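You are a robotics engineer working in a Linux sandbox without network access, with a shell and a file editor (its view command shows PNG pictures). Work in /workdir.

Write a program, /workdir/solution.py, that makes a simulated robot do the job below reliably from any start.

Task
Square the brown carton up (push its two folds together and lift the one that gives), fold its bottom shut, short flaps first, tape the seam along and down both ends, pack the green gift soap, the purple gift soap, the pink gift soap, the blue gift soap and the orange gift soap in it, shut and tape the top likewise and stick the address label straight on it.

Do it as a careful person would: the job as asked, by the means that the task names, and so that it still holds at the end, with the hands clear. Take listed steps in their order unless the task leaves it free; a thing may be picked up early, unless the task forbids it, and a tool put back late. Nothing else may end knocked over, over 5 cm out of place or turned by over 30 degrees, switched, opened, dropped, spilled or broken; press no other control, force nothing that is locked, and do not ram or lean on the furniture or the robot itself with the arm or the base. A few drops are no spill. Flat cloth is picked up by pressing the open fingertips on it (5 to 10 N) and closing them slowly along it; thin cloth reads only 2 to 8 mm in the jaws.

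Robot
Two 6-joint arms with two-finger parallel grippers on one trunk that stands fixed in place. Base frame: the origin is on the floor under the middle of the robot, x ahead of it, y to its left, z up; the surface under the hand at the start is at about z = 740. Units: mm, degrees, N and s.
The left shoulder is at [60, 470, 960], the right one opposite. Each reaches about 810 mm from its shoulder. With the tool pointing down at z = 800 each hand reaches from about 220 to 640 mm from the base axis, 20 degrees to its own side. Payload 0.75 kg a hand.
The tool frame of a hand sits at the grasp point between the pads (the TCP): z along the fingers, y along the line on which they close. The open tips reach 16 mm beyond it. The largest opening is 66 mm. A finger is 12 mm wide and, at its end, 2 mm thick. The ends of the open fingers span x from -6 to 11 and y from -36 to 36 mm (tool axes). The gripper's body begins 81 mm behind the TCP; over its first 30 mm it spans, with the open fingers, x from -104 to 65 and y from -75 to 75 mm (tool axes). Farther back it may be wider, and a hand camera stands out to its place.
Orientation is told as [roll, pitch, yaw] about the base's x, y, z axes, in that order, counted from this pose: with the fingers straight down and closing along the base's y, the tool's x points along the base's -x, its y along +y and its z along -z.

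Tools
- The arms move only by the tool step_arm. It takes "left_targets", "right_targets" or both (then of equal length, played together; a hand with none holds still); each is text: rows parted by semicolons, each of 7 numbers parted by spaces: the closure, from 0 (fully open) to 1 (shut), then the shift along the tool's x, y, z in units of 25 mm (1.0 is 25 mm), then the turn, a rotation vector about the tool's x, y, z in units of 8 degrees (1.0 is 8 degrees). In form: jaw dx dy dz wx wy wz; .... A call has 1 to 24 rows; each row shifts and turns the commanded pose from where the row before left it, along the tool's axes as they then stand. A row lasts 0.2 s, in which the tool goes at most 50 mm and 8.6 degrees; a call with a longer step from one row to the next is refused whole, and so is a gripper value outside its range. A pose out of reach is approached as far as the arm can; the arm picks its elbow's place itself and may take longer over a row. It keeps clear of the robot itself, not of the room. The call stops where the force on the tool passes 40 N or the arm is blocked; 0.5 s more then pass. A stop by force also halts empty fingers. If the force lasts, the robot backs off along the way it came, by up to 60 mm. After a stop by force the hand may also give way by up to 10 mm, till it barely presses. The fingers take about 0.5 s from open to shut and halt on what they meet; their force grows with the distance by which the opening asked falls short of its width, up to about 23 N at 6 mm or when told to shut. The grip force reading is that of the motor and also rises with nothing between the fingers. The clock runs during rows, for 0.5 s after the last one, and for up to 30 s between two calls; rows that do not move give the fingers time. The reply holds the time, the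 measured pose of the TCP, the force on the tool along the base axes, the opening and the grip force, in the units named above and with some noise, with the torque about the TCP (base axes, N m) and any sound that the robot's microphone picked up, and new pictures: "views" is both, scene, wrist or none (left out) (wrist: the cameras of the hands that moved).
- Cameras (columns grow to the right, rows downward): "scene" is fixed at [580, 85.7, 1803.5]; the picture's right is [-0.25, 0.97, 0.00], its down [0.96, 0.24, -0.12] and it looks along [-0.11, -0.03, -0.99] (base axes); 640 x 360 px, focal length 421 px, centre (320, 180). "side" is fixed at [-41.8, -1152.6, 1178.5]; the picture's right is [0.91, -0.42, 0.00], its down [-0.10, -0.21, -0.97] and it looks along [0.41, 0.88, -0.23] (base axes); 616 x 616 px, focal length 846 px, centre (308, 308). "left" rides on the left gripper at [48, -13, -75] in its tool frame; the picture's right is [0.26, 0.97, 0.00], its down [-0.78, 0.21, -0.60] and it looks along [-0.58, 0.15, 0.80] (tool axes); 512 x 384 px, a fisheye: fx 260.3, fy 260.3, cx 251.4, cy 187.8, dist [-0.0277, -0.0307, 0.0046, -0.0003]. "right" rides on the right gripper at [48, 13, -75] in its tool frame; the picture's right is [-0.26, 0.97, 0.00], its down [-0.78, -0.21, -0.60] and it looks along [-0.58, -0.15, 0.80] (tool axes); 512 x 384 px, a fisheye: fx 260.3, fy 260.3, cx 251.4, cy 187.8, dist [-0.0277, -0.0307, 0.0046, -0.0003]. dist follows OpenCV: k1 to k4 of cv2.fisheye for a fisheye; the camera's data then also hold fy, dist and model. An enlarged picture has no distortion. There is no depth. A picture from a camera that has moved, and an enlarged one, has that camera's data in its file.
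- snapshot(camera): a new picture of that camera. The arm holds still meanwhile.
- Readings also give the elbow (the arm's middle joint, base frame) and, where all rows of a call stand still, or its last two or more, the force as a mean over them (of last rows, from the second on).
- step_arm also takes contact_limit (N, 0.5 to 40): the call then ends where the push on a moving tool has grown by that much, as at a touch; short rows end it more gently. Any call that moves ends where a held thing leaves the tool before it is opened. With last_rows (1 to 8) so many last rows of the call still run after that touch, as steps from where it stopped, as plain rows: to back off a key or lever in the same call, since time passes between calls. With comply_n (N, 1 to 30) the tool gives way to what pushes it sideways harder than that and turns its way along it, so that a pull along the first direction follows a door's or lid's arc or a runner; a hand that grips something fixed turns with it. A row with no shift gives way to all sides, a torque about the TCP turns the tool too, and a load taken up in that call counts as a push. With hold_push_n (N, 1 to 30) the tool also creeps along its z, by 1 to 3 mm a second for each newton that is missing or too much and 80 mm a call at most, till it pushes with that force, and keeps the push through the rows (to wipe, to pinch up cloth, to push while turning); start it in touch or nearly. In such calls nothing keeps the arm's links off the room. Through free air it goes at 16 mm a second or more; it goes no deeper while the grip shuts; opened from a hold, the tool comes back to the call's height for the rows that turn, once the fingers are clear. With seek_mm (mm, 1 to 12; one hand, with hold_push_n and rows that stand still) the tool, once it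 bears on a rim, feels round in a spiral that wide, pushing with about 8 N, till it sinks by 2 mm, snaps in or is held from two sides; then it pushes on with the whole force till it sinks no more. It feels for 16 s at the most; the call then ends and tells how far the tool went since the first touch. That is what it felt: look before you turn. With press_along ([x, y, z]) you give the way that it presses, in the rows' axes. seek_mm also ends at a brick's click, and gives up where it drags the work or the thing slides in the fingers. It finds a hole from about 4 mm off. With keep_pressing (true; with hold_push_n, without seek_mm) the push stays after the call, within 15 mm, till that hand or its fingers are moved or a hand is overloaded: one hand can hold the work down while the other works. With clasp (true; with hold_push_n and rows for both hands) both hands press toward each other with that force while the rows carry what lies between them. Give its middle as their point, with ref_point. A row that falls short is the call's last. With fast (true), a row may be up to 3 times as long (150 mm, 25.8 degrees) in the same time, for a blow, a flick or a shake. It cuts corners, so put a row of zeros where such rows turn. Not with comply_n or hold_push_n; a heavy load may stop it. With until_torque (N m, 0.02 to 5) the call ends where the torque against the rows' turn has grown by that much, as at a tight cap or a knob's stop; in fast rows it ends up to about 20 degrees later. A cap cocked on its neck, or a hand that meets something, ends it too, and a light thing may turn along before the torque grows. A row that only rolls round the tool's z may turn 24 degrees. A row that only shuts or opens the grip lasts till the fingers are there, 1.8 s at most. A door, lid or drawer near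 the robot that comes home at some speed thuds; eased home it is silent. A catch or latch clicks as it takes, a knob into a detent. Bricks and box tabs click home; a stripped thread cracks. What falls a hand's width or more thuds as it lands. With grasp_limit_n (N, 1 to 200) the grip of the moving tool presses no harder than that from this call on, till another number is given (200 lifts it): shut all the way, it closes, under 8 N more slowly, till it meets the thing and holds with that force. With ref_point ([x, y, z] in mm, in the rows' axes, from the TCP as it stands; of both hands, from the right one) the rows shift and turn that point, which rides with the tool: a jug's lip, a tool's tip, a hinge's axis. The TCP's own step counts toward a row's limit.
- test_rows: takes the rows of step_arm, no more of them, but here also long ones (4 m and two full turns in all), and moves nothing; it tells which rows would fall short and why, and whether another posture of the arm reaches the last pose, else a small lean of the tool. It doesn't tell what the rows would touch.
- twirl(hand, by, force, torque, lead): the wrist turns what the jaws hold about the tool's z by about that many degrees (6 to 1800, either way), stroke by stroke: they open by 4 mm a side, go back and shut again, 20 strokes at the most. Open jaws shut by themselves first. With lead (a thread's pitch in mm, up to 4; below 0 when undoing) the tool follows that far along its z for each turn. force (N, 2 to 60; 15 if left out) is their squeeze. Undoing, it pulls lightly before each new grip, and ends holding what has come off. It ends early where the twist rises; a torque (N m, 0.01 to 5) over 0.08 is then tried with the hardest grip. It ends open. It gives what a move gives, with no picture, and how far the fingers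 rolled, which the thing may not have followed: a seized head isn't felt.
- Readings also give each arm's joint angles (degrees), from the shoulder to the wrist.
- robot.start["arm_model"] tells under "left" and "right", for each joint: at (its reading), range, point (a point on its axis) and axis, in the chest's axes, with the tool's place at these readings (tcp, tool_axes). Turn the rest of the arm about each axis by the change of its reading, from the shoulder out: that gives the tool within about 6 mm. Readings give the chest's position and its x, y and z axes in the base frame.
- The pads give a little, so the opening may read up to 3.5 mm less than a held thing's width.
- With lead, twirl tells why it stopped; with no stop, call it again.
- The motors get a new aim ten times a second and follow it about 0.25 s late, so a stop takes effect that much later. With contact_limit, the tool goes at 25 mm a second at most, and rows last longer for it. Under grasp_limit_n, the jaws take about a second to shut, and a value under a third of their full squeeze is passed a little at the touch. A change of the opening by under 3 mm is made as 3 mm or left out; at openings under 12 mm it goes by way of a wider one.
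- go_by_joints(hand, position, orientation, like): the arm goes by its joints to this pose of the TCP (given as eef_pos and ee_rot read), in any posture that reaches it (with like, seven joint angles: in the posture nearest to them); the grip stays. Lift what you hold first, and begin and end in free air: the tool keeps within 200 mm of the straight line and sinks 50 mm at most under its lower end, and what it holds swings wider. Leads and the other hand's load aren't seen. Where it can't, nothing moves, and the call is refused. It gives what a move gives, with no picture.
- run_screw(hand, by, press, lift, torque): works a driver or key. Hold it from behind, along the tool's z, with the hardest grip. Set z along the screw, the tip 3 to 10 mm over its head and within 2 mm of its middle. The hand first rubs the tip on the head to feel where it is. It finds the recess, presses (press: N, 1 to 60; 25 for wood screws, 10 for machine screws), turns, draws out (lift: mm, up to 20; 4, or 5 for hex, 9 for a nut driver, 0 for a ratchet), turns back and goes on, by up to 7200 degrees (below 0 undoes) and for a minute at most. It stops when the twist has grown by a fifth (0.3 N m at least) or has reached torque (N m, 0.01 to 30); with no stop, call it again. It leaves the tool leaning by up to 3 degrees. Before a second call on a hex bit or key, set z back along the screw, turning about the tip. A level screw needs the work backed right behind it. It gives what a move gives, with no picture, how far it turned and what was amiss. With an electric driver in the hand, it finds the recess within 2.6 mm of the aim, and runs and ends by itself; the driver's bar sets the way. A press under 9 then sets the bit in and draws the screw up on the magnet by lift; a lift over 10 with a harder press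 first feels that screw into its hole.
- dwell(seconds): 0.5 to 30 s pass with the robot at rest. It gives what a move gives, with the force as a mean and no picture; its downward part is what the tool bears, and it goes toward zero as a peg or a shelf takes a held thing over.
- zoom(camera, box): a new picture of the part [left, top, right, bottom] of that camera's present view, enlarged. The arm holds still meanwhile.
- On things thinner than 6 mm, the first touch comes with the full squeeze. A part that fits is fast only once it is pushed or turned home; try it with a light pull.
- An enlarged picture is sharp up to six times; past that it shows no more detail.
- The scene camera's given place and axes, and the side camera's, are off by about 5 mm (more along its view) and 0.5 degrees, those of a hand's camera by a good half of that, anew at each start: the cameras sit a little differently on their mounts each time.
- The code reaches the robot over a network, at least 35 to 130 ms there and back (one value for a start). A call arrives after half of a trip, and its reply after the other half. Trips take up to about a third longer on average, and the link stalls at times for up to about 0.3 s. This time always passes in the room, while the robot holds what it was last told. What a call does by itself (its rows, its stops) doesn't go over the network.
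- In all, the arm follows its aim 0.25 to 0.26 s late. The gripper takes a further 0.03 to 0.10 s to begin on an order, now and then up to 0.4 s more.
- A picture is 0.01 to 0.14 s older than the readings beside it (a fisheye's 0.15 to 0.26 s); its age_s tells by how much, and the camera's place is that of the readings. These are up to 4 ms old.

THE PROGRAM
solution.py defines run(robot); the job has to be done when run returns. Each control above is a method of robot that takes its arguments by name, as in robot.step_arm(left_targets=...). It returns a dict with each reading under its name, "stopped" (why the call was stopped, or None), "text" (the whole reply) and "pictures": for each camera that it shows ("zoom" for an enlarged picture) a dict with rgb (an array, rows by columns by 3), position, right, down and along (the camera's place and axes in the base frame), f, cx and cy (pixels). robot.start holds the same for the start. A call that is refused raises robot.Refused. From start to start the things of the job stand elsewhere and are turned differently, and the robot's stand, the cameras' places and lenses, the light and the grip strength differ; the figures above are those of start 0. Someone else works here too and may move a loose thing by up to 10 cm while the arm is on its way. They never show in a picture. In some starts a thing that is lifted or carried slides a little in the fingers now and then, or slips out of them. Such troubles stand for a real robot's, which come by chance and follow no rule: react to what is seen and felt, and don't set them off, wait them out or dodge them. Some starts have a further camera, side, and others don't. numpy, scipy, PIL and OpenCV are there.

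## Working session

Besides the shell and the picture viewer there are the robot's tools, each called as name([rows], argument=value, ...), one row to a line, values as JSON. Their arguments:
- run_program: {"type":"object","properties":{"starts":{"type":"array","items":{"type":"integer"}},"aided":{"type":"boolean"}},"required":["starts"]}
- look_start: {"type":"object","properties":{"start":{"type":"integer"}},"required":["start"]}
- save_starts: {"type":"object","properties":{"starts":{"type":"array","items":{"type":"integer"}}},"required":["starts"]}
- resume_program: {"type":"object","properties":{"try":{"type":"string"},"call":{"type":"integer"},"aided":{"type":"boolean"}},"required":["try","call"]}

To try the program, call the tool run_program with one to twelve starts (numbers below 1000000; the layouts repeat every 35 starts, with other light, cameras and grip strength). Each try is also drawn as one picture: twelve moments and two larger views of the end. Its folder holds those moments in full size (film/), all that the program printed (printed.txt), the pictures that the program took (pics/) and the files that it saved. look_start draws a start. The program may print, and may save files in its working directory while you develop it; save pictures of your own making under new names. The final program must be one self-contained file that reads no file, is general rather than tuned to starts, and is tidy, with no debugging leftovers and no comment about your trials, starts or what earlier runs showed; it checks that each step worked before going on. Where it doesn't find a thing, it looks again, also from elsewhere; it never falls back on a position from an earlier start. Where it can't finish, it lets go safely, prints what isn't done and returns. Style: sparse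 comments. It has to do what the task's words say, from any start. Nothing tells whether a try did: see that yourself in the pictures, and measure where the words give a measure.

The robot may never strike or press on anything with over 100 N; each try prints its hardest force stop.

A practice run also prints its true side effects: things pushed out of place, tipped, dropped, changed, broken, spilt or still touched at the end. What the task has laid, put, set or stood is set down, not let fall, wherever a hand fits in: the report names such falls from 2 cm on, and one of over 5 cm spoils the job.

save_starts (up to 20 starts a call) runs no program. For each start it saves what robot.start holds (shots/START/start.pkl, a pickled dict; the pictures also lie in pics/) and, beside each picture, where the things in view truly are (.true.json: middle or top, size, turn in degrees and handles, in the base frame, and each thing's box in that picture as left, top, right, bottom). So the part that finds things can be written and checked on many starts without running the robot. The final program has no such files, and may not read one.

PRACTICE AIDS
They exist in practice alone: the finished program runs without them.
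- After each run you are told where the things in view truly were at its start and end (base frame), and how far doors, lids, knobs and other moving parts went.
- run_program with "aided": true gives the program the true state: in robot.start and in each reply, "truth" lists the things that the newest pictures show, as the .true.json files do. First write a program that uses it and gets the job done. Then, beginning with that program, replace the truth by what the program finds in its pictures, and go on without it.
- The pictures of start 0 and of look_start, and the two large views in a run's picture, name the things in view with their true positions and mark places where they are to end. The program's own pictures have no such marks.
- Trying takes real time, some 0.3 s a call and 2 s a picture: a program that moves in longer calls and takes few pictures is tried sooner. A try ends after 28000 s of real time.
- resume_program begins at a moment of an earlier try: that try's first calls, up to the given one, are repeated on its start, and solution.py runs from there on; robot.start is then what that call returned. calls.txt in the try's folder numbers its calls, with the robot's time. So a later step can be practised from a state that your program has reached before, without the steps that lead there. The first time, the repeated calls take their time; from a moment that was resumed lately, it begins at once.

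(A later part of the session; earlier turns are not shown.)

```bash
cd /workdir && cat f/a_geo.py f/b_arm.py
```

```text
"""Square up a flat carton, shut and tape its bottom, pack five soaps, shut and tape its top, label it.

Units are mm, degrees, N and s. Places are those that the scene camera sees; each arm is tied to them
by showing that camera its fingertips.
"""
from contextlib import suppress
from itertools import product, zip_longest
from typing import NamedTuple

import cv2
import numpy as np
from scipy.optimize import least_squares, linear_sum_assignment
from scipy.spatial.transform import Rotation


class Trouble(Exception):
    """A step did not go as planned."""


# ---------------------------------------------------------------------------------------- geometry

def vec(*values):
    return np.array(values, float)


ZERO, UP = vec(0, 0, 0), vec(0, 0, 1)
TABLE = 740
FINGERS_DOWN = np.diag([-1.0, 1.0, -1.0])
norm = np.linalg.norm


def sin(angle):
    return np.sin(np.radians(angle))


def cos(angle):
    return np.cos(np.radians(angle))


def tan(angle):
    return np.tan(np.radians(angle))


def atan(y, x):
    return np.degrees(np.arctan2(y, x))


def acos(value):
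    return np.degrees(np.arccos(np.clip(value, -1, 1)))


def wrap(angle, period=360):
    return (angle + period / 2) % period - period / 2


def unit(vector):
    return vector / norm(vector)


def bearing(vector):
    return atan(vector[1], vector[0])


def heading(angle):
    return vec(cos(angle), sin(angle), 0)


def level(point, z):
    return vec(point[0], point[1], z)


def rot_y(angle):
    c, s = cos(angle), sin(angle)
    return np.array([[c, 0, s], [0, 1, 0], [-s, 0, c]])


def rot_z(angle):
    c, s = cos(angle), sin(angle)
    return np.array([[c, -s, 0], [s, c, 0], [0, 0, 1]])


def turn(axis, angle=1):
    return Rotation.from_rotvec(np.radians(axis * angle)).as_matrix()


def turn_between(first, second):
    return np.degrees(Rotation.from_matrix(first.T @ second).as_rotvec())


def aim(azimuth, dip, roll=0):
    """Tool axes with the fingers pointing toward `azimuth` and `dip` degrees below level."""
    return rot_z(azimuth) @ rot_y(90 + dip) @ rot_z(roll)


def frame(fingers, closing):
    z = unit(fingers)
    y = unit(closing - z * (closing @ z))
    return np.column_stack([np.cross(y, z), y, z])


class Thing(NamedTuple):
    """Something that lies level, and the bearing of its length."""
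    middle: np.ndarray
    angle: float

    def at(self, along, across, up=0):
        return self.middle + rot_z(self.angle) @ vec(along, across, up)

    def carrying(self, pose, goal):
        """Where a pose gets to that rides along as the thing is moved to `goal`."""
        twist = rot_z(wrap(goal.angle - self.angle, 180))
        return pose._replace(at=goal.middle + twist @ (pose.at - self.middle), rot=twist @ pose.rot)

    def ahead(self, points):
        return (points - self.middle) @ heading(self.angle)


class To(NamedTuple):
    """A waypoint of a hand's working point; what is None stays as it is."""
    at: np.ndarray = None
    rot: np.ndarray = None
    jaw: float = None
    push: np.ndarray = None

    def by(self, shift):
        return self._replace(at=self.at + shift)

    def pushing(self, force):
        return self._replace(push=force)

    def shut(self, jaw=1):
        return self._replace(jaw=jaw)

    def then(self, way):
        return To(*(old if new is None else new for old, new in zip(self, way)))

    def toward(self, end, part):
        return To(self.at + (end.at - self.at) * part, self.rot @ turn(turn_between(self.rot, end.rot), part),
                  end.jaw, self.push + (end.push - self.push) * part)


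# -------------------------------------------------------------------------------------------- arms

JOINT_RANGE = np.array([[-175, 175], [-104, 70], [2, 178], [-175, 175], [-105, 126], [-175, 175]], float)
STIFFNESS = vec(77, 477, 409, 18, 67, 19)           # N m / rad
SAG = vec(0, .11, .1, .6, .35, 0)                   # degrees / N m
STICTION = vec(.13, .29, .2, .18, .24, .13)         # degrees
STICTION_LOADED = vec(0, .055, .045, 0, 0, 0)       # degrees / N m
UPPER_ARM, FOREARM, HAND = vec(60, 0, 300), 300, 199.7
REACH = 558                                         # shoulder to wrist; farther out the joints bind
TIP = vec(0, 0, 16)
HAND_OUTLINE = np.array([(x, side * y, z) for side in (-1, 1) for x, y, z in (
    (0, 36, 16), (25, 75, -73), (-25, 75, -73), (25, 75, -98), (-25, 75, -98), (65, 25, -70),
    (-110, 25, -96), (-110, 25, -138), (0, 35, -125), (0, 35, -150), (45, 35, -200), (-45, 35, -200))], float)
CLUTTER_TOP = 850
DECK_FRONT, DECK_TOP = 181, 842


class Row(NamedTuple):
    """Joint angles that are wanted, and those that must be ordered to get them from soft joints."""
    wanted: np.ndarray
    ordered: np.ndarray
    jaw: float
    push: np.ndarray
    slack: np.ndarray


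def margin(q):
    return np.minimum(q - JOINT_RANGE[:, 0], JOINT_RANGE[:, 1] - q).min()


class Arm:
    def __init__(self, rig, name):
        self.rig, self.name = rig, name
        self.side = 1 if name == "right" else -1
        self.shoulder = vec(60, -470 * self.side, 960)
        self.zero = np.zeros(6)     # how far the joints truly stand from their readings
        self.bias = np.zeros(6)
        self.busy = False
        self.empty()
        self.read(rig.robot.start)
        self.rest(0)

    def empty(self):
        self.tip, self.load, self.held = TIP, 0, np.zeros((0, 3))

    def pose(self, q):
        tcp, rot, _ = self.forward(q)
        return To(tcp + rot @ self.tip, rot, self.row.jaw, self.row.push)

    @property
    def at(self):
        return self.pose(self.q).at

    @property
    def rot(self):
        return self.pose(self.q).rot

    @property
    def goal(self):
        return self.pose(self.row.wanted)

    @property
    def lag(self):
        return self.goal.at - self.at

    def read(self, reply):
        rot = Rotation.from_euler("xyz", reply[self.name + "_ee_rot"], True).as_matrix() @ FINGERS_DOWN
        self.gap, self.force = reply[self.name + "_finger_gap"], reply[self.name + "_force"]
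        self.q = np.delete(vec(*reply[self.name + "_joint angles"]), 2)
        for q in self.inverse(To(reply[self.name + "_eef_pos"] + rot @ self.tip, rot)):
            finer = wrap(q + self.zero)
            if abs(finer[4]) > 8 and np.abs(finer - self.q).max() < 5:
                self.q = finer

    def rest(self, jaw):
        self.row, self.synced = Row(self.q, self.q, jaw, ZERO, np.zeros(6)), False

    def forward(self, q):
        """The TCP, the tool's axes, and a point and an axis for each joint."""
        s, q = self.side, q + self.zero
        waist = rot_z(s * q[0])
        forearm = waist @ rot_y(q[1] + q[2])
        rolled = forearm @ rot_z(s * q[3])
        rot = rolled @ rot_y(q[4]) @ rot_z(s * q[5])
        shoulder = self.shoulder
        elbow = shoulder + waist @ rot_y(q[1]) @ UPPER_ARM
        wrist = elbow + FOREARM * forearm[:, 2]
        points = np.array([shoulder, shoulder, elbow, wrist, wrist, wrist])
        axes = np.array([s * UP, waist[:, 1], waist[:, 1], s * forearm[:, 2], rolled[:, 1], s * rot[:, 2]])
        return wrist + HAND * rot[:, 2], rot, (points, axes)

    def wrist(self, pose):
        return pose.at - pose.rot @ (self.tip + HAND * UP) - self.shoulder

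    def eased(self, pose):
        """The pose, with the hand leant back about its working point as far as the arm's reach asks."""
        wrist, point = self.wrist(pose), pose.at - self.shoulder
        if norm(wrist) <= REACH:
            return pose
        hand, distance = norm(point - wrist), norm(point)
        lean = (acos(unit(point - wrist) @ unit(point))
                - acos((hand ** 2 + distance ** 2 - REACH ** 2) / (2 * hand * distance)))
        return pose._replace(rot=turn(unit(np.cross(wrist, point)), -min(lean, 35)) @ pose.rot)

    def inverse(self, pose):
        """The joint angles for a pose, with the wrist bent either way."""
        wrist, upper, crank = self.wrist(pose), norm(UPPER_ARM), atan(UPPER_ARM[0], UPPER_ARM[2])
        span = norm(wrist)
        if span > upper + FOREARM - 1:
            return []
        waist = bearing(wrist)
        lean = acos(wrist[2] / span) - acos((upper ** 2 + span ** 2 - FOREARM ** 2) / (2 * upper * span))
        bend = acos((span ** 2 - upper ** 2 - FOREARM ** 2) / (2 * upper * FOREARM))
        w = (rot_z(waist) @ rot_y(lean + bend)).T @ pose.rot
        return [wrap(vec(self.side * waist, lean - crank, bend + crank, self.side * atan(s * w[1, 2], s * w[0, 2]),
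                         s * acos(w[2, 2]), self.side * atan(s * w[2, 1], -s * w[2, 0])) - self.zero) for s in (1, -1)]

    def track(self, poses, q):
        """Joint angles along poses, going on from q without regard to the joints' ranges."""
        path = []
        for pose in poses:
            steps = [wrap(other - q) for other in self.inverse(self.eased(pose))]
            if not steps:
                raise Trouble(f"the {self.name} hand cannot reach {pose.at.round()}")
            q = q + min(steps, key=lambda step: np.abs(step).max())
            path.append(q)

    def postures(self, poses):
        """For each way to bend the wrist: its least margin along poses, and its angles at the first."""
        poses = [pose.pushing(ZERO) for pose in poses]
        fine = poses[:1] + [a.toward(b, t) for a, b in zip(poses, poses[1:]) for t in (.25, .5, .75, 1)]
        if any(not self.inverse(self.eased(pose)) for pose in fine):
            return []
        paths = [self.track(fine, q) for q in self.inverse(self.eased(poses[0]))]
        return [(min(min(margin(q), 2 * abs(q[4])) for q in path), path[0]) for path in paths]

    def jacobian(self, q):
        tcp, rot, (points, axes) = self.forward(q)
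        return np.cross(axes, tcp + rot @ self.tip - points).T / 1000

    def gravity(self, q):
        tcp, rot, (points, axes) = self.forward(q)
        shoulder, elbow, wrist = points[1:4]
        masses = ((1, .8, shoulder + .8 * (elbow - shoulder)), (2, 1.1, (elbow + wrist) / 2),
                  (5, 1.1, wrist + 90 * rot[:, 2]), (5, self.load, tcp + 60 * rot[:, 2]))
        return sum(9.81e-3 * kg * np.cross(centre - points, axes)[:, 2] * (np.arange(6) <= last)
                   for last, kg, centre in masses)

    def rows(self, steps):
        """Turn (angles, jaw, push) steps into rows that make up for sag, friction and the push."""
        last, rows = self.row, []
        for q, jaw, push in steps:
            if margin(q) < 0 or np.abs(q - last.wanted).max() > 60:
                raise Trouble(f"the {self.name} wrist cannot turn that way")
            slack, weight = np.clip(last.slack + (q - last.wanted) / .04, -1, 1), self.gravity(q)
            ordered = (q + self.bias - SAG * weight + (STICTION + STICTION_LOADED * np.abs(weight)) * slack
                       + np.degrees(self.jacobian(q).T @ push / STIFFNESS))
            count = self.count(last.ordered, ordered, 48, 8.4)
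            rows += [Row(q, part, jaw, push, slack) for part in np.linspace(last.ordered, ordered, count + 1)[1:]]
            last = rows[-1]
        return rows

    def count(self, first, last, shift, angle):
        """How many rows a move by the joints needs to keep each within a shift and a turn."""
        parts = 1 + int(np.abs(last - first).max() / 10)
        poses = [self.forward(q - self.zero) for q in np.linspace(first, last, parts + 1)]
        return 1 + int(parts * max(max(norm(b[0] - a[0]) / shift, norm(turn_between(a[1], b[1])) / angle)
                                   for a, b in zip(poses, poses[1:])))

    def spell(self, rows):
        poses = [self.forward(row.ordered - self.zero) for row in [self.row] + rows]
        return ";".join(" ".join(f"{value:.5f}" for value in (
            row.jaw, *a[1].T @ (b[0] - a[0]) / 25, *turn_between(a[1], b[1]) / 8))
            for row, a, b in zip(rows, poses, poses[1:]))

    def sweep(self, postures, speed=220):
        steps, last = [], self.row.wanted
        for q in postures:
            count = max(self.count(last, q, speed * .2, 7.8), int(np.abs(q - last).max() / 14) + 1)
            steps += [(part, self.row.jaw, ZERO) for part in np.linspace(last, q, count + 1)[1:]]
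            last = q
        return steps

    def jump(self, wanted, ordered):
        tcp, rot, _ = self.forward(ordered - self.zero)
        self.rig.call("go_by_joints", hand=self.name, position=tcp.tolist(),
                      orientation=Rotation.from_matrix(rot @ FINGERS_DOWN).as_euler("xyz", True).tolist(),
                      like=np.insert(ordered, 2, 0).tolist())
        self.row, self.synced = self.row._replace(wanted=wanted, ordered=ordered), True

    def sync(self):
        """After a stop the robot's aim is only roughly known, and rows count from it."""
        if not self.synced:
            self.jump(self.row.wanted, self.row.ordered)

    def outline(self, q):
        tcp, rot, _ = self.forward(q)
        return tcp + np.vstack([HAND_OUTLINE, self.held]) @ rot.T

    def clears_deck(self, pose):
        """The robot keeps the hand off its own deck, and goes by its readings in that."""
        points = self.outline(self.posture(pose) - self.zero)
        return not any((points[:, 0] < DECK_FRONT) & (points[:, 2] < DECK_TOP))

    def is_free(self, q):
        points = self.outline(q)
        other = self.rig.left if self is self.rig.right else self.rig.right
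        elbow, wrist = other.forward(other.q)[2][0][2:4]
        links = np.vstack([np.linspace(elbow, wrist, 5), other.outline(other.q)])
        return (points[:, 2] > self.rig.floor(points)).all() and norm(points[:, None] - links, axis=2).min() > 55

    def route(self, goal):
        """Postures that lead to `goal`, raised at the shoulder just enough to pass over everything."""
        for lifts in sorted(product(range(0, 73, 8), repeat=2), key=lambda pair: sum(pair) + max(pair) / 2):
            vias = [np.maximum(q - vec(0, lift, 0, 0, 0, 0), np.minimum(q, JOINT_RANGE[:, 0] + 25))
                    for q, lift in zip((self.row.wanted, goal), lifts)]
            if all(map(self.is_free, vias)) and all(map(self.is_free, np.linspace(*vias, 30))):
                return vias + [goal]
        raise Trouble(f"the {self.name} arm has no free way")

    def glide(self, postures):
        """Go through postures by the joints. Rows cannot pass a straight wrist, so that is jumped over."""
        self.bias, pending, last = np.zeros(6), [], self.row.wanted
        self.sync()
        for q in postures:
            if last[4] * q[4] < 0:
                before, after = (last + (q - last) * np.clip((abs(last[4]) + d) / abs(q - last)[4], 0, 1)
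                                 for d in (-14, 14))
                self.rig.play({self: self.sweep(pending + [before])})
                self.jump(after, after)
                pending = []
            pending.append(q)
            last = q
        self.rig.play({self: self.sweep(pending)})

    def posture(self, *poses):
        """The joint angles for the first pose that serve the later ones best."""
        choices = [(least, q) for least, q in self.postures(poses) if least > 0]
        if not choices:
            raise Trouble(f"the {self.name} hand cannot reach {poses[0].at.round()} and on")
        return max(choices, key=lambda c: min(c[0], 25) - np.abs(c[1] - self.q).max() / 50 + 4 * (c[1][4] > 0))[1]

    def travel(self, *poses):
        if poses[0].jaw is not None:
            self.row = self.row._replace(jaw=poses[0].jaw)
        self.glide(self.route(self.posture(*poses)))

    def approach(self, start, *later, back=UP * 70):
        self.travel(start.by(back), start, *later)
        self.go(start)

    def move(self, *way, **options):
        self.rig.move({self: way}, **options)

    def shift(self, *shifts, **options):
        start = self.goal.at
        self.move(*(To(start + total, push=ZERO) for total in np.cumsum(shifts, axis=0)), **options)

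    def go(self, *way, **options):
        self.move(*way, **options)
        self.rig.trim(self)

    def grip(self, jaw, rows=3, **options):
        self.rig.play({self: [(self.row.wanted, jaw, self.row.push)] * rows}, **options)

    def lower(self, goal):
        """Go down in short moves, so that what is in the way is noticed before it is pressed hard."""
        start = self.goal
        for part in np.linspace(0, 1, int(norm(goal.at - start.at) / 8) + 2)[1:]:
            self.move(start.toward(start.then(goal), part), speed=25)
            if self.lag[2] < -4.5:
                raise Trouble(f"something is in the {self.name} hand's way")

    def feel(self, reach, step=1.5):
        """Creep down until more than the joints' friction holds the hand back; give the height at which it rests."""
        start, forces = self.goal.at, []
        for depth in np.arange(step, reach + 2 * step, step):
            self.move(To(start - UP * depth), speed=20)
            if len(forces) > 2 and self.force[2] > 1.2 * np.median(forces) + 4:
                return self.at[2]
            forces.append(self.force[2])
        raise Trouble(f"the {self.name} hand felt nothing")

    def press(self, pose, force):
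        """Bear on what lies at about the height of a pose."""
        self.move(pose.pushing(-force / 2 * UP), speed=30)
        for _ in range(2):
            self.move(To(level(pose.at, self.at[2]), push=-force * UP))

    def let_go(self):
        """Set down what is still held, except the sticky label, and draw back."""
        with suppress(Trouble):
            if self.load and self.gap > 1:
                self.feel(self.at[2] - TABLE, 4)
        self.tip, self.load, self.busy = TIP, 0, False
        with suppress(Trouble):
            if self.gap > 1 and not len(self.held):
                self.grip(max(.75 - self.gap / 66, 0), grasp_limit_n=200)
            if self.at[2] < 1000:
                self.shift(-40 * self.rot[:, 2], UP * 80)


class Rig:
    """Both arms, and the room that they have to keep clear of."""

    def __init__(self, robot):
        self.robot, self.sounds = robot, []
        self.left, self.right = self.arms = Arm(self, "left"), Arm(self, "right")
        self.card, self.carton = Thing(vec(540, 0, TABLE), 0), None

    def floor(self, points):
        """How high a travelling hand must stay over these places."""
        floor = np.clip(TABLE + 1.6 * (self.card.ahead(points) + 40), CLUTTER_TOP, 1040)
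        if self.carton is not None:
            floor = np.maximum(floor, self.carton.roof(points))
        return floor

    def call(self, tool, **options):
        try:
            reply = getattr(self.robot, tool)(**options)
        except self.robot.Refused as refusal:
            raise Trouble(f"{tool} was refused: {refusal}") from None
        for line in reply["text"].splitlines():
            if line.startswith("heard:"):
                self.sounds += line[6:].replace(",", " ").split()
        for arm in self.arms if "left_eef_pos" in reply else ():
            arm.read(reply)
            if reply["stopped"]:
                arm.rest(arm.row.jaw)
            if arm.name + " hand out of reach" in reply["text"]:
                arm.synced = False
        if reply["stopped"]:
            raise Trouble(reply["stopped"])
        return reply

    def play(self, paths, **options):
        paths = {arm: arm.rows(steps) for arm, steps in paths.items()}
        count = max(map(len, paths.values()))
        for first in range(0, count, 24):
            targets = {}
            for arm, rows in paths.items():
                rows = (rows + rows[-1:] * count)[first:min(first + 24, count)]
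                targets[arm.name + "_targets"], arm.row = arm.spell(rows), rows[-1]
            self.call("step_arm", views="none", **targets, **options)

    def move(self, ways, speed=100, spin=38, **options):
        """Take the hands through their waypoints on straight lines, in step with each other."""
        now, poses = {arm: arm.goal for arm in ways}, {arm: [] for arm in ways}
        for stage in zip_longest(*ways.values(), fillvalue=To()):
            legs = {arm: (now[arm], now[arm].then(way)) for arm, way in zip(ways, stage)}
            count = int(np.ceil(max(max(5 * norm(b.at - a.at) / speed, 5 * norm(turn_between(a.rot, b.rot)) / spin,
                                        norm(b.push - a.push) / 3, 1) for a, b in legs.values())))
            for arm, (start, end) in legs.items():
                poses[arm] += [start.toward(end, (i + 1) / count) for i in range(count)]
                now[arm] = end
        self.play({arm: [(q, pose.jaw, pose.push) for q, pose in zip(arm.track(path, arm.row.wanted), path)]
                   for arm, path in poses.items()}, **options)

    def trim(self, *arms):
        """Work off what is left of the hands' lag in free air."""
        for _ in range(2):
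            arms = [arm for arm in arms if norm(arm.lag) > 1]
            for arm in arms:
                error, slack = arm.row.wanted - arm.q, arm.row.slack
                off = np.abs(error) > .05
                arm.bias = np.clip(arm.bias + .7 * error * off * (np.abs(slack) > .99), -.35, .35)
                arm.row = arm.row._replace(slack=np.where(off, np.sign(error), slack))
            if arms:
                self.move({arm: [To()] * 2 for arm in arms})

    def follow(self, ways, tolerance=5, tries=3, most=12):
        """Like move, against a resistance: the push grows with the lag, up to `most` each way."""
        for stage in zip(*ways.values()):
            for _ in range(tries):
                steps = {}
                for arm, way in zip(ways, stage):
                    jacobian = arm.jacobian(arm.q)
                    give, axes = np.linalg.eigh(1000 * (jacobian / STIFFNESS) @ jacobian.T)
                    push = axes.T @ arm.row.push + .7 * np.minimum(1 / give, 1.2) * (axes.T @ arm.lag)
                    steps[arm] = [way.pushing(axes @ np.clip(push, -most, most))]
                self.move(steps, speed=60)
                if all(norm(arm.lag) < tolerance for arm in ways):
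                    break

    def wait(self, seconds):
        self.call("dwell", seconds=seconds)

    def tuck(self, *arms):
        """Fold arms away, out of the scene camera's sight and each other's way."""
        routes = {}
        for arm in arms or [arm for arm in self.arms if not arm.busy]:
            goal = np.r_[-50, -45, 122, arm.row.wanted[3:]]
            if np.abs(goal - arm.row.wanted).max() > 1:
                arm.sync()
                arm.bias, routes[arm] = np.zeros(6), arm.sweep(arm.route(goal), speed=235)
        if routes:
            self.play(routes)
```

```bash
cd /workdir && cat f/g_job.py
```

```text
# ----------------------------------------------------------------------------------------- the job

TRIES = 4


class Job:
    def __init__(self, robot):
        self.rig = Rig(robot)
        self.eye = Eye(self.rig)
        self.left, self.right = self.rig.arms
        self.carton = self.ledge = self.pinch = None

    def steps(self):
        return [("find the things", self.survey), ("square the carton", self.square),
                ("stand it bottom up", self.stand_up), ("fold the bottom's short flaps", self.fold_short_flaps),
                ("fold the bottom's long flaps", self.fold_long_flaps), ("tape the bottom", self.tape),
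                ("turn the carton over", self.turn_over), ("move it to the soaps", lambda: self.drag(self.packing_place, 90)),
                ("spread its flaps", self.splay),
                *((f"pack the {colour} soap", lambda colour=colour: self.pack(colour)) for colour in WRAPPERS),
                ("move it back", lambda: self.drag(self.taping_place, self.taping_angle)), ("fold the top", self.fold_top),
                ("tape the top", self.tape), ("stick the label on", self.stick_label)]

    def attempt(self, step):
        """After trouble: let go, see how the carton has been left, and try again."""
        for failures in range(TRIES):
            try:
                if failures and self.carton:
                    self.look(*self.possible_states(), corner=12, flaps=28)
                return step()
            except Trouble:
                for arm in self.rig.arms:
                    arm.let_go()
                if failures == TRIES - 1:
                    raise

    def possible_states(self):
        box = self.carton
        if box.stance == LYING:
            return [box, *(Carton(LYING, box.top, box.angle, corner) for corner in (2, 25, 50, 75, 95)),
                    Carton(ON_FLAPS, self.taping_place, self.taping_angle)]
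        rolled = [Carton(stance, self.turning_place, 90) for stance in (ON_END, STANDING) if stance != box.stance]
        return [box, *rolled, *(box.folded(short, short, long, long) for short, long in (
            (0, 0), (45, -15), (90, 0), (85, 52), (90, 90)))]

    def look(self, *expected, **freedom):
        """Find the carton in one of the expected states; `freedom` tells how far its folds may differ."""
        def fits(edges):
            for guess in expected:
                for start, shift, swing in ((guess, 20, 10), (guess.fitted(edges, 130, 35)[0], 8, 4)):
                    carton, score = start.fitted(edges, shift, swing, **freedom)
                    yield score * np.interp(norm(carton.top - guess.top), (15, 45), (1, .82)), carton

        def finder(picture):
            score, carton = max(fits(Edges(picture, expected[0].middle)), key=lambda fit: fit[0])
            return carton if score > .2 else None

        expected = expected or [self.carton]
        self.rig.carton = expected[0]
        self.rig.tuck()
        self.carton = self.rig.carton = self.eye.find("the carton", finder, expected[0].middle, 480)
        return self.carton

    def survey(self):
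        for arm in self.rig.arms:
            drawn_in = arm.q + vec(0, -12, 12, 0, 0, 0)
            arm.jump(drawn_in, drawn_in)
        self.rig.tuck()
        self.eye.survey()
        self.label = self.find_label(vec(390, -420, LABEL_TOP), 200)
        self.soaps = self.find_soaps()
        self.right_bound = self.label.at(80, 198)[1]
        self.left_bound = min(soap.at(a, b)[1] for soap in self.soaps.values() for a in (-39, 39) for b in (-25, 25))
        self.look(Carton(LYING, (420, (self.right_bound + self.left_bound) / 2 + 60), 0, 2))
        self.edge, self.rig.card = find_bounds(self.eye.overview(), self.carton)
        self.gun_home = self.find_gun()
        ahead, beside_gun = max(self.edge + 102, 385), self.right_bound + 215
        before_card = np.clip(self.rig.card.middle[0] - 220, max(self.edge + 102, 366), ahead)
        self.taping_place = vec(before_card, max(self.right_bound + 137, -105), TABLE)
        self.taping_angle = bearing(self.taping_place - self.right.shoulder)
        self.turning_place = vec(ahead, max(beside_gun, min(35, self.left_bound - 205)), TABLE)
        self.packing_place = vec(ahead, min(max(beside_gun, 35), self.left_bound - 98), TABLE)

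    def find_label(self, near, span, angle=0):
        return self.eye.find("the label", lambda picture: find_label(picture, near, span, angle), near, 2 * span + 120)

    def find_gun(self):
        near = self.label.at(50, 120, -40)
        return self.eye.find("the tape gun", lambda picture: find_gun(picture, near), near, 380)

    def find_soaps(self):
        """All the soaps, by the colours of their wrappers."""
        def finder(picture):
            soaps = find_soaps(picture, near, 310)
            return len(soaps) == len(WRAPPERS) and (soaps, picture)

        near = vec(490, 350, SOAP_TOP)
        soaps, picture = self.eye.find("one of the soaps", finder, near, 620)
        likenesses = np.array([likeness(picture, soap) for soap in soaps])
        if likenesses.max(axis=1).min() < .1:
            picture = self.eye.from_hand(np.mean([soap.middle for soap in soaps], axis=0))
            likenesses += [likeness(picture, soap) for soap in soaps]
        _, order = linear_sum_assignment(-likenesses.T)
        return {colour: soaps[index] for colour, index in zip(WRAPPERS, order)}

    # ------------------------------------------------------------------------------------ squaring

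    def square(self):
        if self.carton.corner > 72:
            return
        for _ in range(3):
            flat, goal = self.carton, self.squaring_place()
            if flat.corner > 20 or max(norm(flat.at(u, 0, 0) - goal.at(u, 0, 0)) for u in (-260, 110)) < 7:
                break
            self.slide(flat, goal)
            self.look(goal)
        self.pin()
        flat = self.look()
        self.lift_fold(flat)
        if self.look(Carton(LYING, flat.top, flat.angle, 88), flat, corner=20).corner < 72:
            raise Trouble("the carton is not square")

    def squaring_place(self):
        """Clear of the robot's deck, the card, the tape board and, if there is room, the soaps."""
        card, y = self.rig.card, np.clip(self.left_bound - 160, self.right_bound + 284, self.right_bound + 300)
        choices = [Carton(LYING, (x, y), angle, 2) for angle in (0, card.angle / 2, card.angle)
                   for x in np.arange(max(458, self.edge + 140), 420, -3)]
        return min(choices, key=lambda flat: 2 * max(card.ahead(flat.corners).max() + 5, 0)
                   + max(max(326, self.edge + 16) - flat.at(-22, -121, 0)[0], 0))

    def slide(self, flat, goal):
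        """Move the flat carton with a fingertip of each hand pressed on it."""
        def pose(arm, part):
            along = 85 if arm is self.left else -225
            at = flat.at(along, across, 12) * (1 - part) + goal.at(along, across, 12) * part
            return To(at, aim(bearing(at - arm.shoulder), 77), 1)

        across, parts = np.clip(390 - flat.top[0], -35, 35), np.linspace(0, 1, 6)
        for arm in self.rig.arms:
            arm.approach(pose(arm, 0).by(UP * 12), pose(arm, 1), back=UP * 100)
        self.rig.move({arm: [pose(arm, 0).pushing(-6 * UP)] for arm in self.rig.arms}, speed=20)
        self.rig.move({arm: [pose(arm, part) for part in parts[1:]] for arm in self.rig.arms}, speed=40)
        for _ in range(2):
            self.rig.move({arm: [To(arm.goal.at + level(pose(arm, 1).at - arm.at, 0)), To()] for arm in self.rig.arms})
        self.rig.move({arm: [To(arm.at + UP * 8, push=ZERO), To(arm.at + UP * 110)] for arm in self.rig.arms}, speed=70)

    def pin(self):
        """Hold the lowest wall down by the narrow ledge of its flap that the flap above leaves bare."""
        flat, arm, ledge = self.carton, self.left, self.ledge

        def pose(across, z):
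            """As flat as the deck allows, or the rising flaps would meet the hand."""
            poses = [To(flat.at(-22, across, 4), aim(flat.angle, dip, 90), 1) for dip in range(41, 66)]
            return next(filter(arm.clears_deck, poses), poses[-1]).by(UP * (z - TABLE - 4))

        if ledge is None:
            arm.approach(pose(-100, TABLE + 23), pose(-125, TABLE + 4), back=UP * 100)
            ledge = arm.feel(22) - 8
            arm.move(pose(-100, ledge + 18), pose(-125, ledge + 18), speed=40)
        else:
            arm.approach(pose(-127, ledge + 18), pose(-115, ledge), back=UP * 150)
        across = -112 if self.ledge is None else -115
        arm.go(pose(-125, ledge + 3), speed=20)
        arm.move(pose(-120, ledge + 3), pose(across, ledge + 3), speed=15, spin=10)
        arm.press(pose(across, ledge), 16)
        if arm.at[2] > ledge + 3:
            raise Trouble("the finger missed the ledge")
        arm.busy, self.ledge = True, ledge

    def lift_fold(self, flat):
        """Hook a finger under the far fold and take it over, well past upright, as it springs back."""
        arm, other = self.right, self.left
        arm.tip = vec(0, -33, 16)

        def pose(along, up, dip=60):
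            return To(flat.at(along, -91, up), frame(aim(flat.angle + 88, dip)[:, 2], UP), 0)

        def over(angle):
            radius, dip = np.interp(angle, (90, 110), (146, 138)), np.interp(angle, (90, 135), (60, 46))
            return pose(-110 - radius * cos(angle), 2 + radius * sin(angle), dip)

        arm.approach(pose(-266, 14), over(90), over(140), back=UP * 120)
        height, pinning = arm.feel(22) - TABLE + 1.5, other.force[2]
        arm.go(pose(-266, height + 4), pose(-266, height), speed=15)
        arm.move(pose(-255, height), To(push=3 * flat.u), speed=15)
        for angle in np.linspace(12, 138, 10):
            arm.move(over(angle - 7), over(angle), speed=40)
            if other.force[2] < pinning - 10:
                raise Trouble("the carton has slipped from under the finger")
        self.rig.wait(12)
        arm.move(*(over(angle).pushing(ZERO) for angle in np.arange(128, 75, -10)), speed=70)
        arm.shift(UP * 70 - flat.u * 20)
        other.shift(UP * 25 - flat.n * 4, UP * 80 - flat.n * 30)
        arm.empty()
        other.busy = False

    def stand_up(self):
        """Take the lying carton by its upper flap and stand it at the taping place, bottom up."""
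        tube, arm = self.carton, self.left
        if tube.stance != LYING:
            return
        goal = Carton(ON_FLAPS, self.taping_place, self.taping_angle)
        arm.tip = ZERO
        grip = To(level(tube.middle, TABLE + 152) + tube.u * 55 - tube.n * 98, aim(tube.angle - 22, 0, 90), 0)
        carried = [tube.tumbled(tube.middle + (goal.top - tube.middle) * t ** 2,
                                rot_z((goal.angle - tube.angle) * t ** 2) @ turn(tube.u, 90 * t), 24)(grip).shut()
                   for t in np.linspace(0, 1, 13)]
        back = -grip.rot[:, 2]
        arm.approach(grip.by(back * 50 + UP * 26), grip, *carried, back=UP * 60)
        arm.go(grip.by(back * 28 + UP * 22), grip.by(back * 12 + UP * 4), grip, speed=50)
        arm.grip(1, rows=5)
        if not 1 < arm.gap < 8:
            raise Trouble("the flap is not in the jaws")
        arm.load = .09
        arm.go(*carried)
        arm.move(carried[-1].by(-UP * 24), speed=20)
        arm.empty()
        arm.grip(.4)
        arm.shift(UP * 75)
        self.look(goal, corner=12, flaps=6)

    # ------------------------------------------------------------------------- folding the bottom

    def fold_short_flaps(self):
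        """Both at once, so that the light carton stays put, and far past level, as they spring back."""
        box = self.carton
        across = max(20, (norm((box.top - self.right.shoulder)[:2]) - 500) / 3)

        def pose(arm, angle, off=3):
            inward, length = arm.side * box.u, np.interp(angle, (40, 100, 150), (52, 44, 40))
            at = box.at(-arm.side * 111, across, -6) + flap_point(inward, angle, length, off)
            if arm is self.right:
                slant = tan(15) * box.n + tan(np.interp(angle, (0, 80, 150), (3, 8, 0))) * inward
            else:
                slant = tan(10) * box.n + tan(np.interp(angle, (0, 90, 150), (25, 20, 2))) * inward
            return To(at, frame(slant - UP, box.u), 1)

        angles = np.linspace(0, 150, 11)
        for arm in self.rig.arms:
            arm.approach(pose(arm, 0, 30), pose(arm, 60), pose(arm, 150), back=UP * 55 - box.u * arm.side * 20)
        self.rig.follow({arm: [pose(arm, angle) for angle in angles] for arm in self.rig.arms})
        self.rig.wait(6)
        self.rig.move({arm: [pose(arm, angle).pushing(ZERO) for angle in (140, 120, 100, 80, 60)]
                       + [pose(arm, 60).by(UP * 80 - box.u * arm.side * 15)] for arm in self.rig.arms})
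        if self.look(box.folded(90, 90, 0, 0), corner=6, flaps=(40, 40, 8, 8)).flaps[:2].min() < 62:
            raise Trouble("a short flap stands up")

    def on_long_flap(self, arm, angle, along=20, off=3):
        box, length = self.carton, np.interp(angle, (30, 85), (58, 48))
        at = box.at(along, -arm.side * SHORT, -2) + flap_point(arm.side * box.n, angle, length, off)
        return To(at, aim(box.angle + (30 if arm is self.right else 225), 38), 1)

    def fold_long_flaps(self):
        box, pose = self.carton, self.on_long_flap
        for arm in self.rig.arms:
            arm.approach(pose(arm, 0, off=25), pose(arm, 85), back=UP * 70 - arm.side * (box.n + box.u) * 20)
        self.rig.follow({arm: [pose(arm, angle) for angle in np.linspace(-5, 85, 9)[1:]] for arm in self.rig.arms})
        self.leave_long_flaps()

    def leave_long_flaps(self):
        """After a while, so that they take a set."""
        box, pose = self.carton, self.on_long_flap
        self.rig.wait(5)
        self.rig.move({arm: [pose(arm, angle).pushing(ZERO) for angle in (80, 60, 40)]
                       + [pose(arm, 40).by(UP * 55 - arm.side * (box.n + box.u) * 25)] for arm in self.rig.arms})
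        if self.look(box.folded(85, 85, 52, 52), flaps=(0, 0, 25, 25)).flaps[2:].min() < 35:
            raise Trouble("a long flap stands up")

    def brace(self):
        """Where the left hand holds the shut carton, beside the seam."""
        return To(self.carton.at(10, 58, 0), aim(self.carton.angle + 215, 48), 1)

    # -------------------------------------------------------------------------------------- taping

    def tape(self):
        """What one strip has left bare gets another strip over it."""
        ends = set()
        for _ in range(3):
            gun = self.find_gun()
            self.hold_shut()
            try:
                self.take_gun(gun)
                self.run_tape(ends)
            finally:
                self.put_gun()
            box = self.look(self.carton.folded(90, 90, 90, 90))
            if len(ends) == 2 and taped_part(self.eye.close_up(box.top, 300), box) > .93:
                return
        raise Trouble("the tape does not cover the seam and its ends")

    def hold_shut(self):
        box, arm = self.carton, self.left

        def pose(up):
            return To(box.at(92, 0, up), aim(box.angle - 90, 48), 0)

        arm.approach(pose(70), pose(0), back=UP * 20)
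        self.rig.follow({arm: [pose(up) for up in (45, 30, 15, 5)]}, tries=2)
        arm.move(pose(0).pushing(-18 * UP))
        arm.busy = True
        if arm.at[2] > box.top[2] + 14:
            raise Trouble("the flaps do not go down")

    def take_gun(self, gun):
        """A light grip lets the gun's head sink until its handle bears on the hand; then the grip tightens."""
        arm = self.right
        arm.tip = ZERO
        grip = To(gun.at(44, 0, -7), turn(heading(gun.angle), -6) @ aim(gun.angle, 72, 180), .4)
        arm.approach(grip.by(UP * 70), grip, back=UP * 70)
        seen = refined(self.eye.glance(arm), gun, HANDLE, 12, 3)
        if not seen:
            raise Trouble("the gun's handle is not under the hand")
        grip, gun = gun.carrying(grip, seen), seen
        arm.go(grip.by(UP * 43), speed=50)
        arm.lower(grip)
        self.rig.trim(arm)
        arm.grip(1, rows=8, grasp_limit_n=12)
        if not 15 < arm.gap < 27:
            raise Trouble("the gun's handle is not in the jaws")
        arm.load = .4
        arm.move(*(To(gun.at(226 - 182 * cos(angle), 0, 182 * sin(angle) - 7)) for angle in (12, 24, 36)), speed=60)
        arm.shift(UP * 15, speed=60)
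        arm.grip(1, rows=5, grasp_limit_n=200)
        arm.shift(UP * 80)
        if not 15 < arm.gap < 27:
            raise Trouble("the gun slipped")
        arm.tip, arm.busy = ROLLER, True

    def run_tape(self, ends):
        """Up one end, along the seam and down the other end; `ends` gathers those on which tape was heard to unroll.

        The roller has to lie flat, so the gun is brought into reach mostly by turning it in the plane that it
        rolls on. It is kept off the upright, where the hand is too stiff. On the ends its lever pries the jaws
        open; how far they give tells how far it has turned in them.
        """
        box, arm, other, sounds = self.carton, self.right, self.left, self.rig.sounds
        u, n, skew = box.u, box.n, np.clip(box.corner - 90, -2, 2)

        snug, give = arm.gap, {-1: 0, 1: 0}

        def pose(at, push, tilt, lean, swing):
            down, back = -UP * cos(tilt) - u * sin(tilt), -u * cos(tilt) + UP * sin(tilt)
            rot = rot_z(swing) @ turn(u, -lean) @ np.column_stack([down, back, np.cross(down, back)])
            return To(at, rot @ GUN_IN_HAND.T, 1, push)

        def within_reach(at, easy, strained):
            return next((angles for angles in np.linspace(easy, strained, 17)
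                         if norm(arm.wrist(pose(at, ZERO, *angles))) < REACH), vec(*strained))

        at_end = {-1: within_reach(box.at(-123, 0, -15), (-53, 0, skew - 1), (-46, 16, skew - 4)),
                  1: within_reach(box.at(123, 0, -15), (60, 0, skew + 2), (54, 14, skew + 5))}
        at_top = {-1: within_reach(box.at(-88, 0, 12), (-22, 1, 0), (-16, 6, -14)),
                  1: within_reach(box.at(106, 0, 12), (30, 1, 0), (26, 6, 14))}

        def on_end(side, along, up, push=0, change=ZERO):
            across = min(side, 0) * (up + 18) * tan(at_end[side][1]) * .7
            angles = at_end[side] + change + side * give[side] * vec(3.5, 0, 3.5)
            way = pose(box.at(side * along, across, up), -side * push * u, *angles)
            return way.by(-side * give[side] * 13 * way.rot[:, 1])

        def on_top(side, along, up, push=0, change=ZERO):
            return pose(box.at(along, 0, up), -push * UP, *at_top[side] + change)

        def roll(*way, speed=22):
            for waypoint in way:
                arm.move(waypoint, speed=speed, spin=15)
                if norm(arm.lag) > 28:
                    raise Trouble("the roller is caught")

        def bear(place, guess, way, side=0):
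            """Land the roller, and give the measure for `place` at which it truly bears the push."""
            measure = guess
            roll(place(guess).pushing(ZERO))
            for _ in range(3):
                arm.move(place(measure), To(), speed=25)
                give[side] = np.clip(arm.gap - snug, 0, 2)
                measure += (arm.at - place(measure).at) @ way
                if abs(measure - guess) > 22:
                    raise Trouble("the roller has missed the carton")
            return max(measure, guess - 12)

        def roll_on_end(side, first, last):
            for rock, push in ((0, 4.5), (3, 5), (-3, 5.5), (6, 6)):
                change = vec(0, 0, side * rock)
                roll(*(on_end(side, 140, up, 0, change) for up in (last, first)[rock == 0:]), speed=50)
                wall = bear(lambda along: on_end(side, along, first, push, change), 122, side * u, side)
                sounds.clear()
                roll(on_end(side, wall, last, push, change))
                if "rip" in sounds or side in ends:
                    ends.add(side)
                    break
            return lambda up, more=0: on_end(side, wall, up, push, change + more * tilted)

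        tilted = vec(1, 0, 0)
        _, q = arm.postures([on_top(-1, -160, 60), on_end(-1, 128, -40), on_top(1, 0, 15), on_end(1, 125, -55)])[0]
        arm.glide([GUN_CARRY, q])
        arm.go(on_end(-1, 150, -10, 0, 12 * tilted), on_end(-1, 140, -58))
        on_wall = roll_on_end(-1, -58, -20)
        roll(on_wall(4), on_end(-1, 127, 14, 2), on_end(-1, 124, 28), on_top(-1, -110, 30, 0, -12 * tilted), on_top(-1, -92, 24))
        top = bear(lambda up: on_top(-1, -88, up, 4.5), 11, UP)
        roll(*(on_top(-1, along, top, 4.5) for along in (-60, -15, 30)), speed=30)
        other.move(To(push=ZERO), To(box.at(105, 20, 45)), To(jaw=1))
        brace = self.brace()
        other.glide([other.posture(brace.by(u * 40 + n * 12 + UP * 45), brace)])
        other.go(brace.by(UP * 20))
        other.move(brace.pushing(-18 * UP), speed=30)
        roll(pose(box.at(30, 0, 13), -2 * UP, 0, 1, 0))
        top = bear(lambda up: on_top(1, 30, up, 4.5, -6 * tilted), 11, UP)
        roll(on_top(1, 70, top, 4.5, -3 * tilted), on_top(1, 104, top, 4), on_top(1, 122, 16, 0, 6 * tilted),
             on_end(1, 140, 14, 0, -12 * tilted), speed=25)
        on_wall = roll_on_end(1, -14, -68)
        sounds.clear()
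        for tilt in (44, 39, 34):
            if "snap" not in sounds:
                roll(on_wall(-68, tilt - at_end[1][0]))
        arm.shift(u * 30, speed=30)
        arm.shift(UP * 130)
        self.rig.move({other: [brace.by(UP * 40).pushing(ZERO), brace.by(UP * 130 + u * 60 + n * 40)],
                       arm: [pose(box.at(0, 0, 90), ZERO, 0, 5, 0)]})
        other.busy = False

    def put_gun(self):
        arm, home = self.right, self.gun_home
        if not (arm.busy and 15 < arm.gap < 27):
            return
        if self.left.busy:
            arm.shift(UP * 170)
            self.left.let_go()
        arm.tip = ZERO

        def pose(angle):
            return To(home.at(220 - 180 * cos(angle), 12, 182 * sin(angle) - 8), aim(home.angle, 72, 180))

        arm.glide([GUN_CARRY, arm.postures([pose(0).by(UP * 220), pose(0)])[0][1]])
        arm.go(pose(31).by(UP * 25))
        arm.move(pose(31), pose(27), speed=30)
        arm.grip(1, grasp_limit_n=9)
        arm.load = .2
        arm.move(*map(pose, (21, 14, 7, 0)), speed=30)
        arm.load = 0
        arm.grip(.45, rows=4, grasp_limit_n=200)
        arm.shift(UP * 30 - arm.rot[:, 2] * 60, UP * 80)
        arm.empty()
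        arm.busy = False
```

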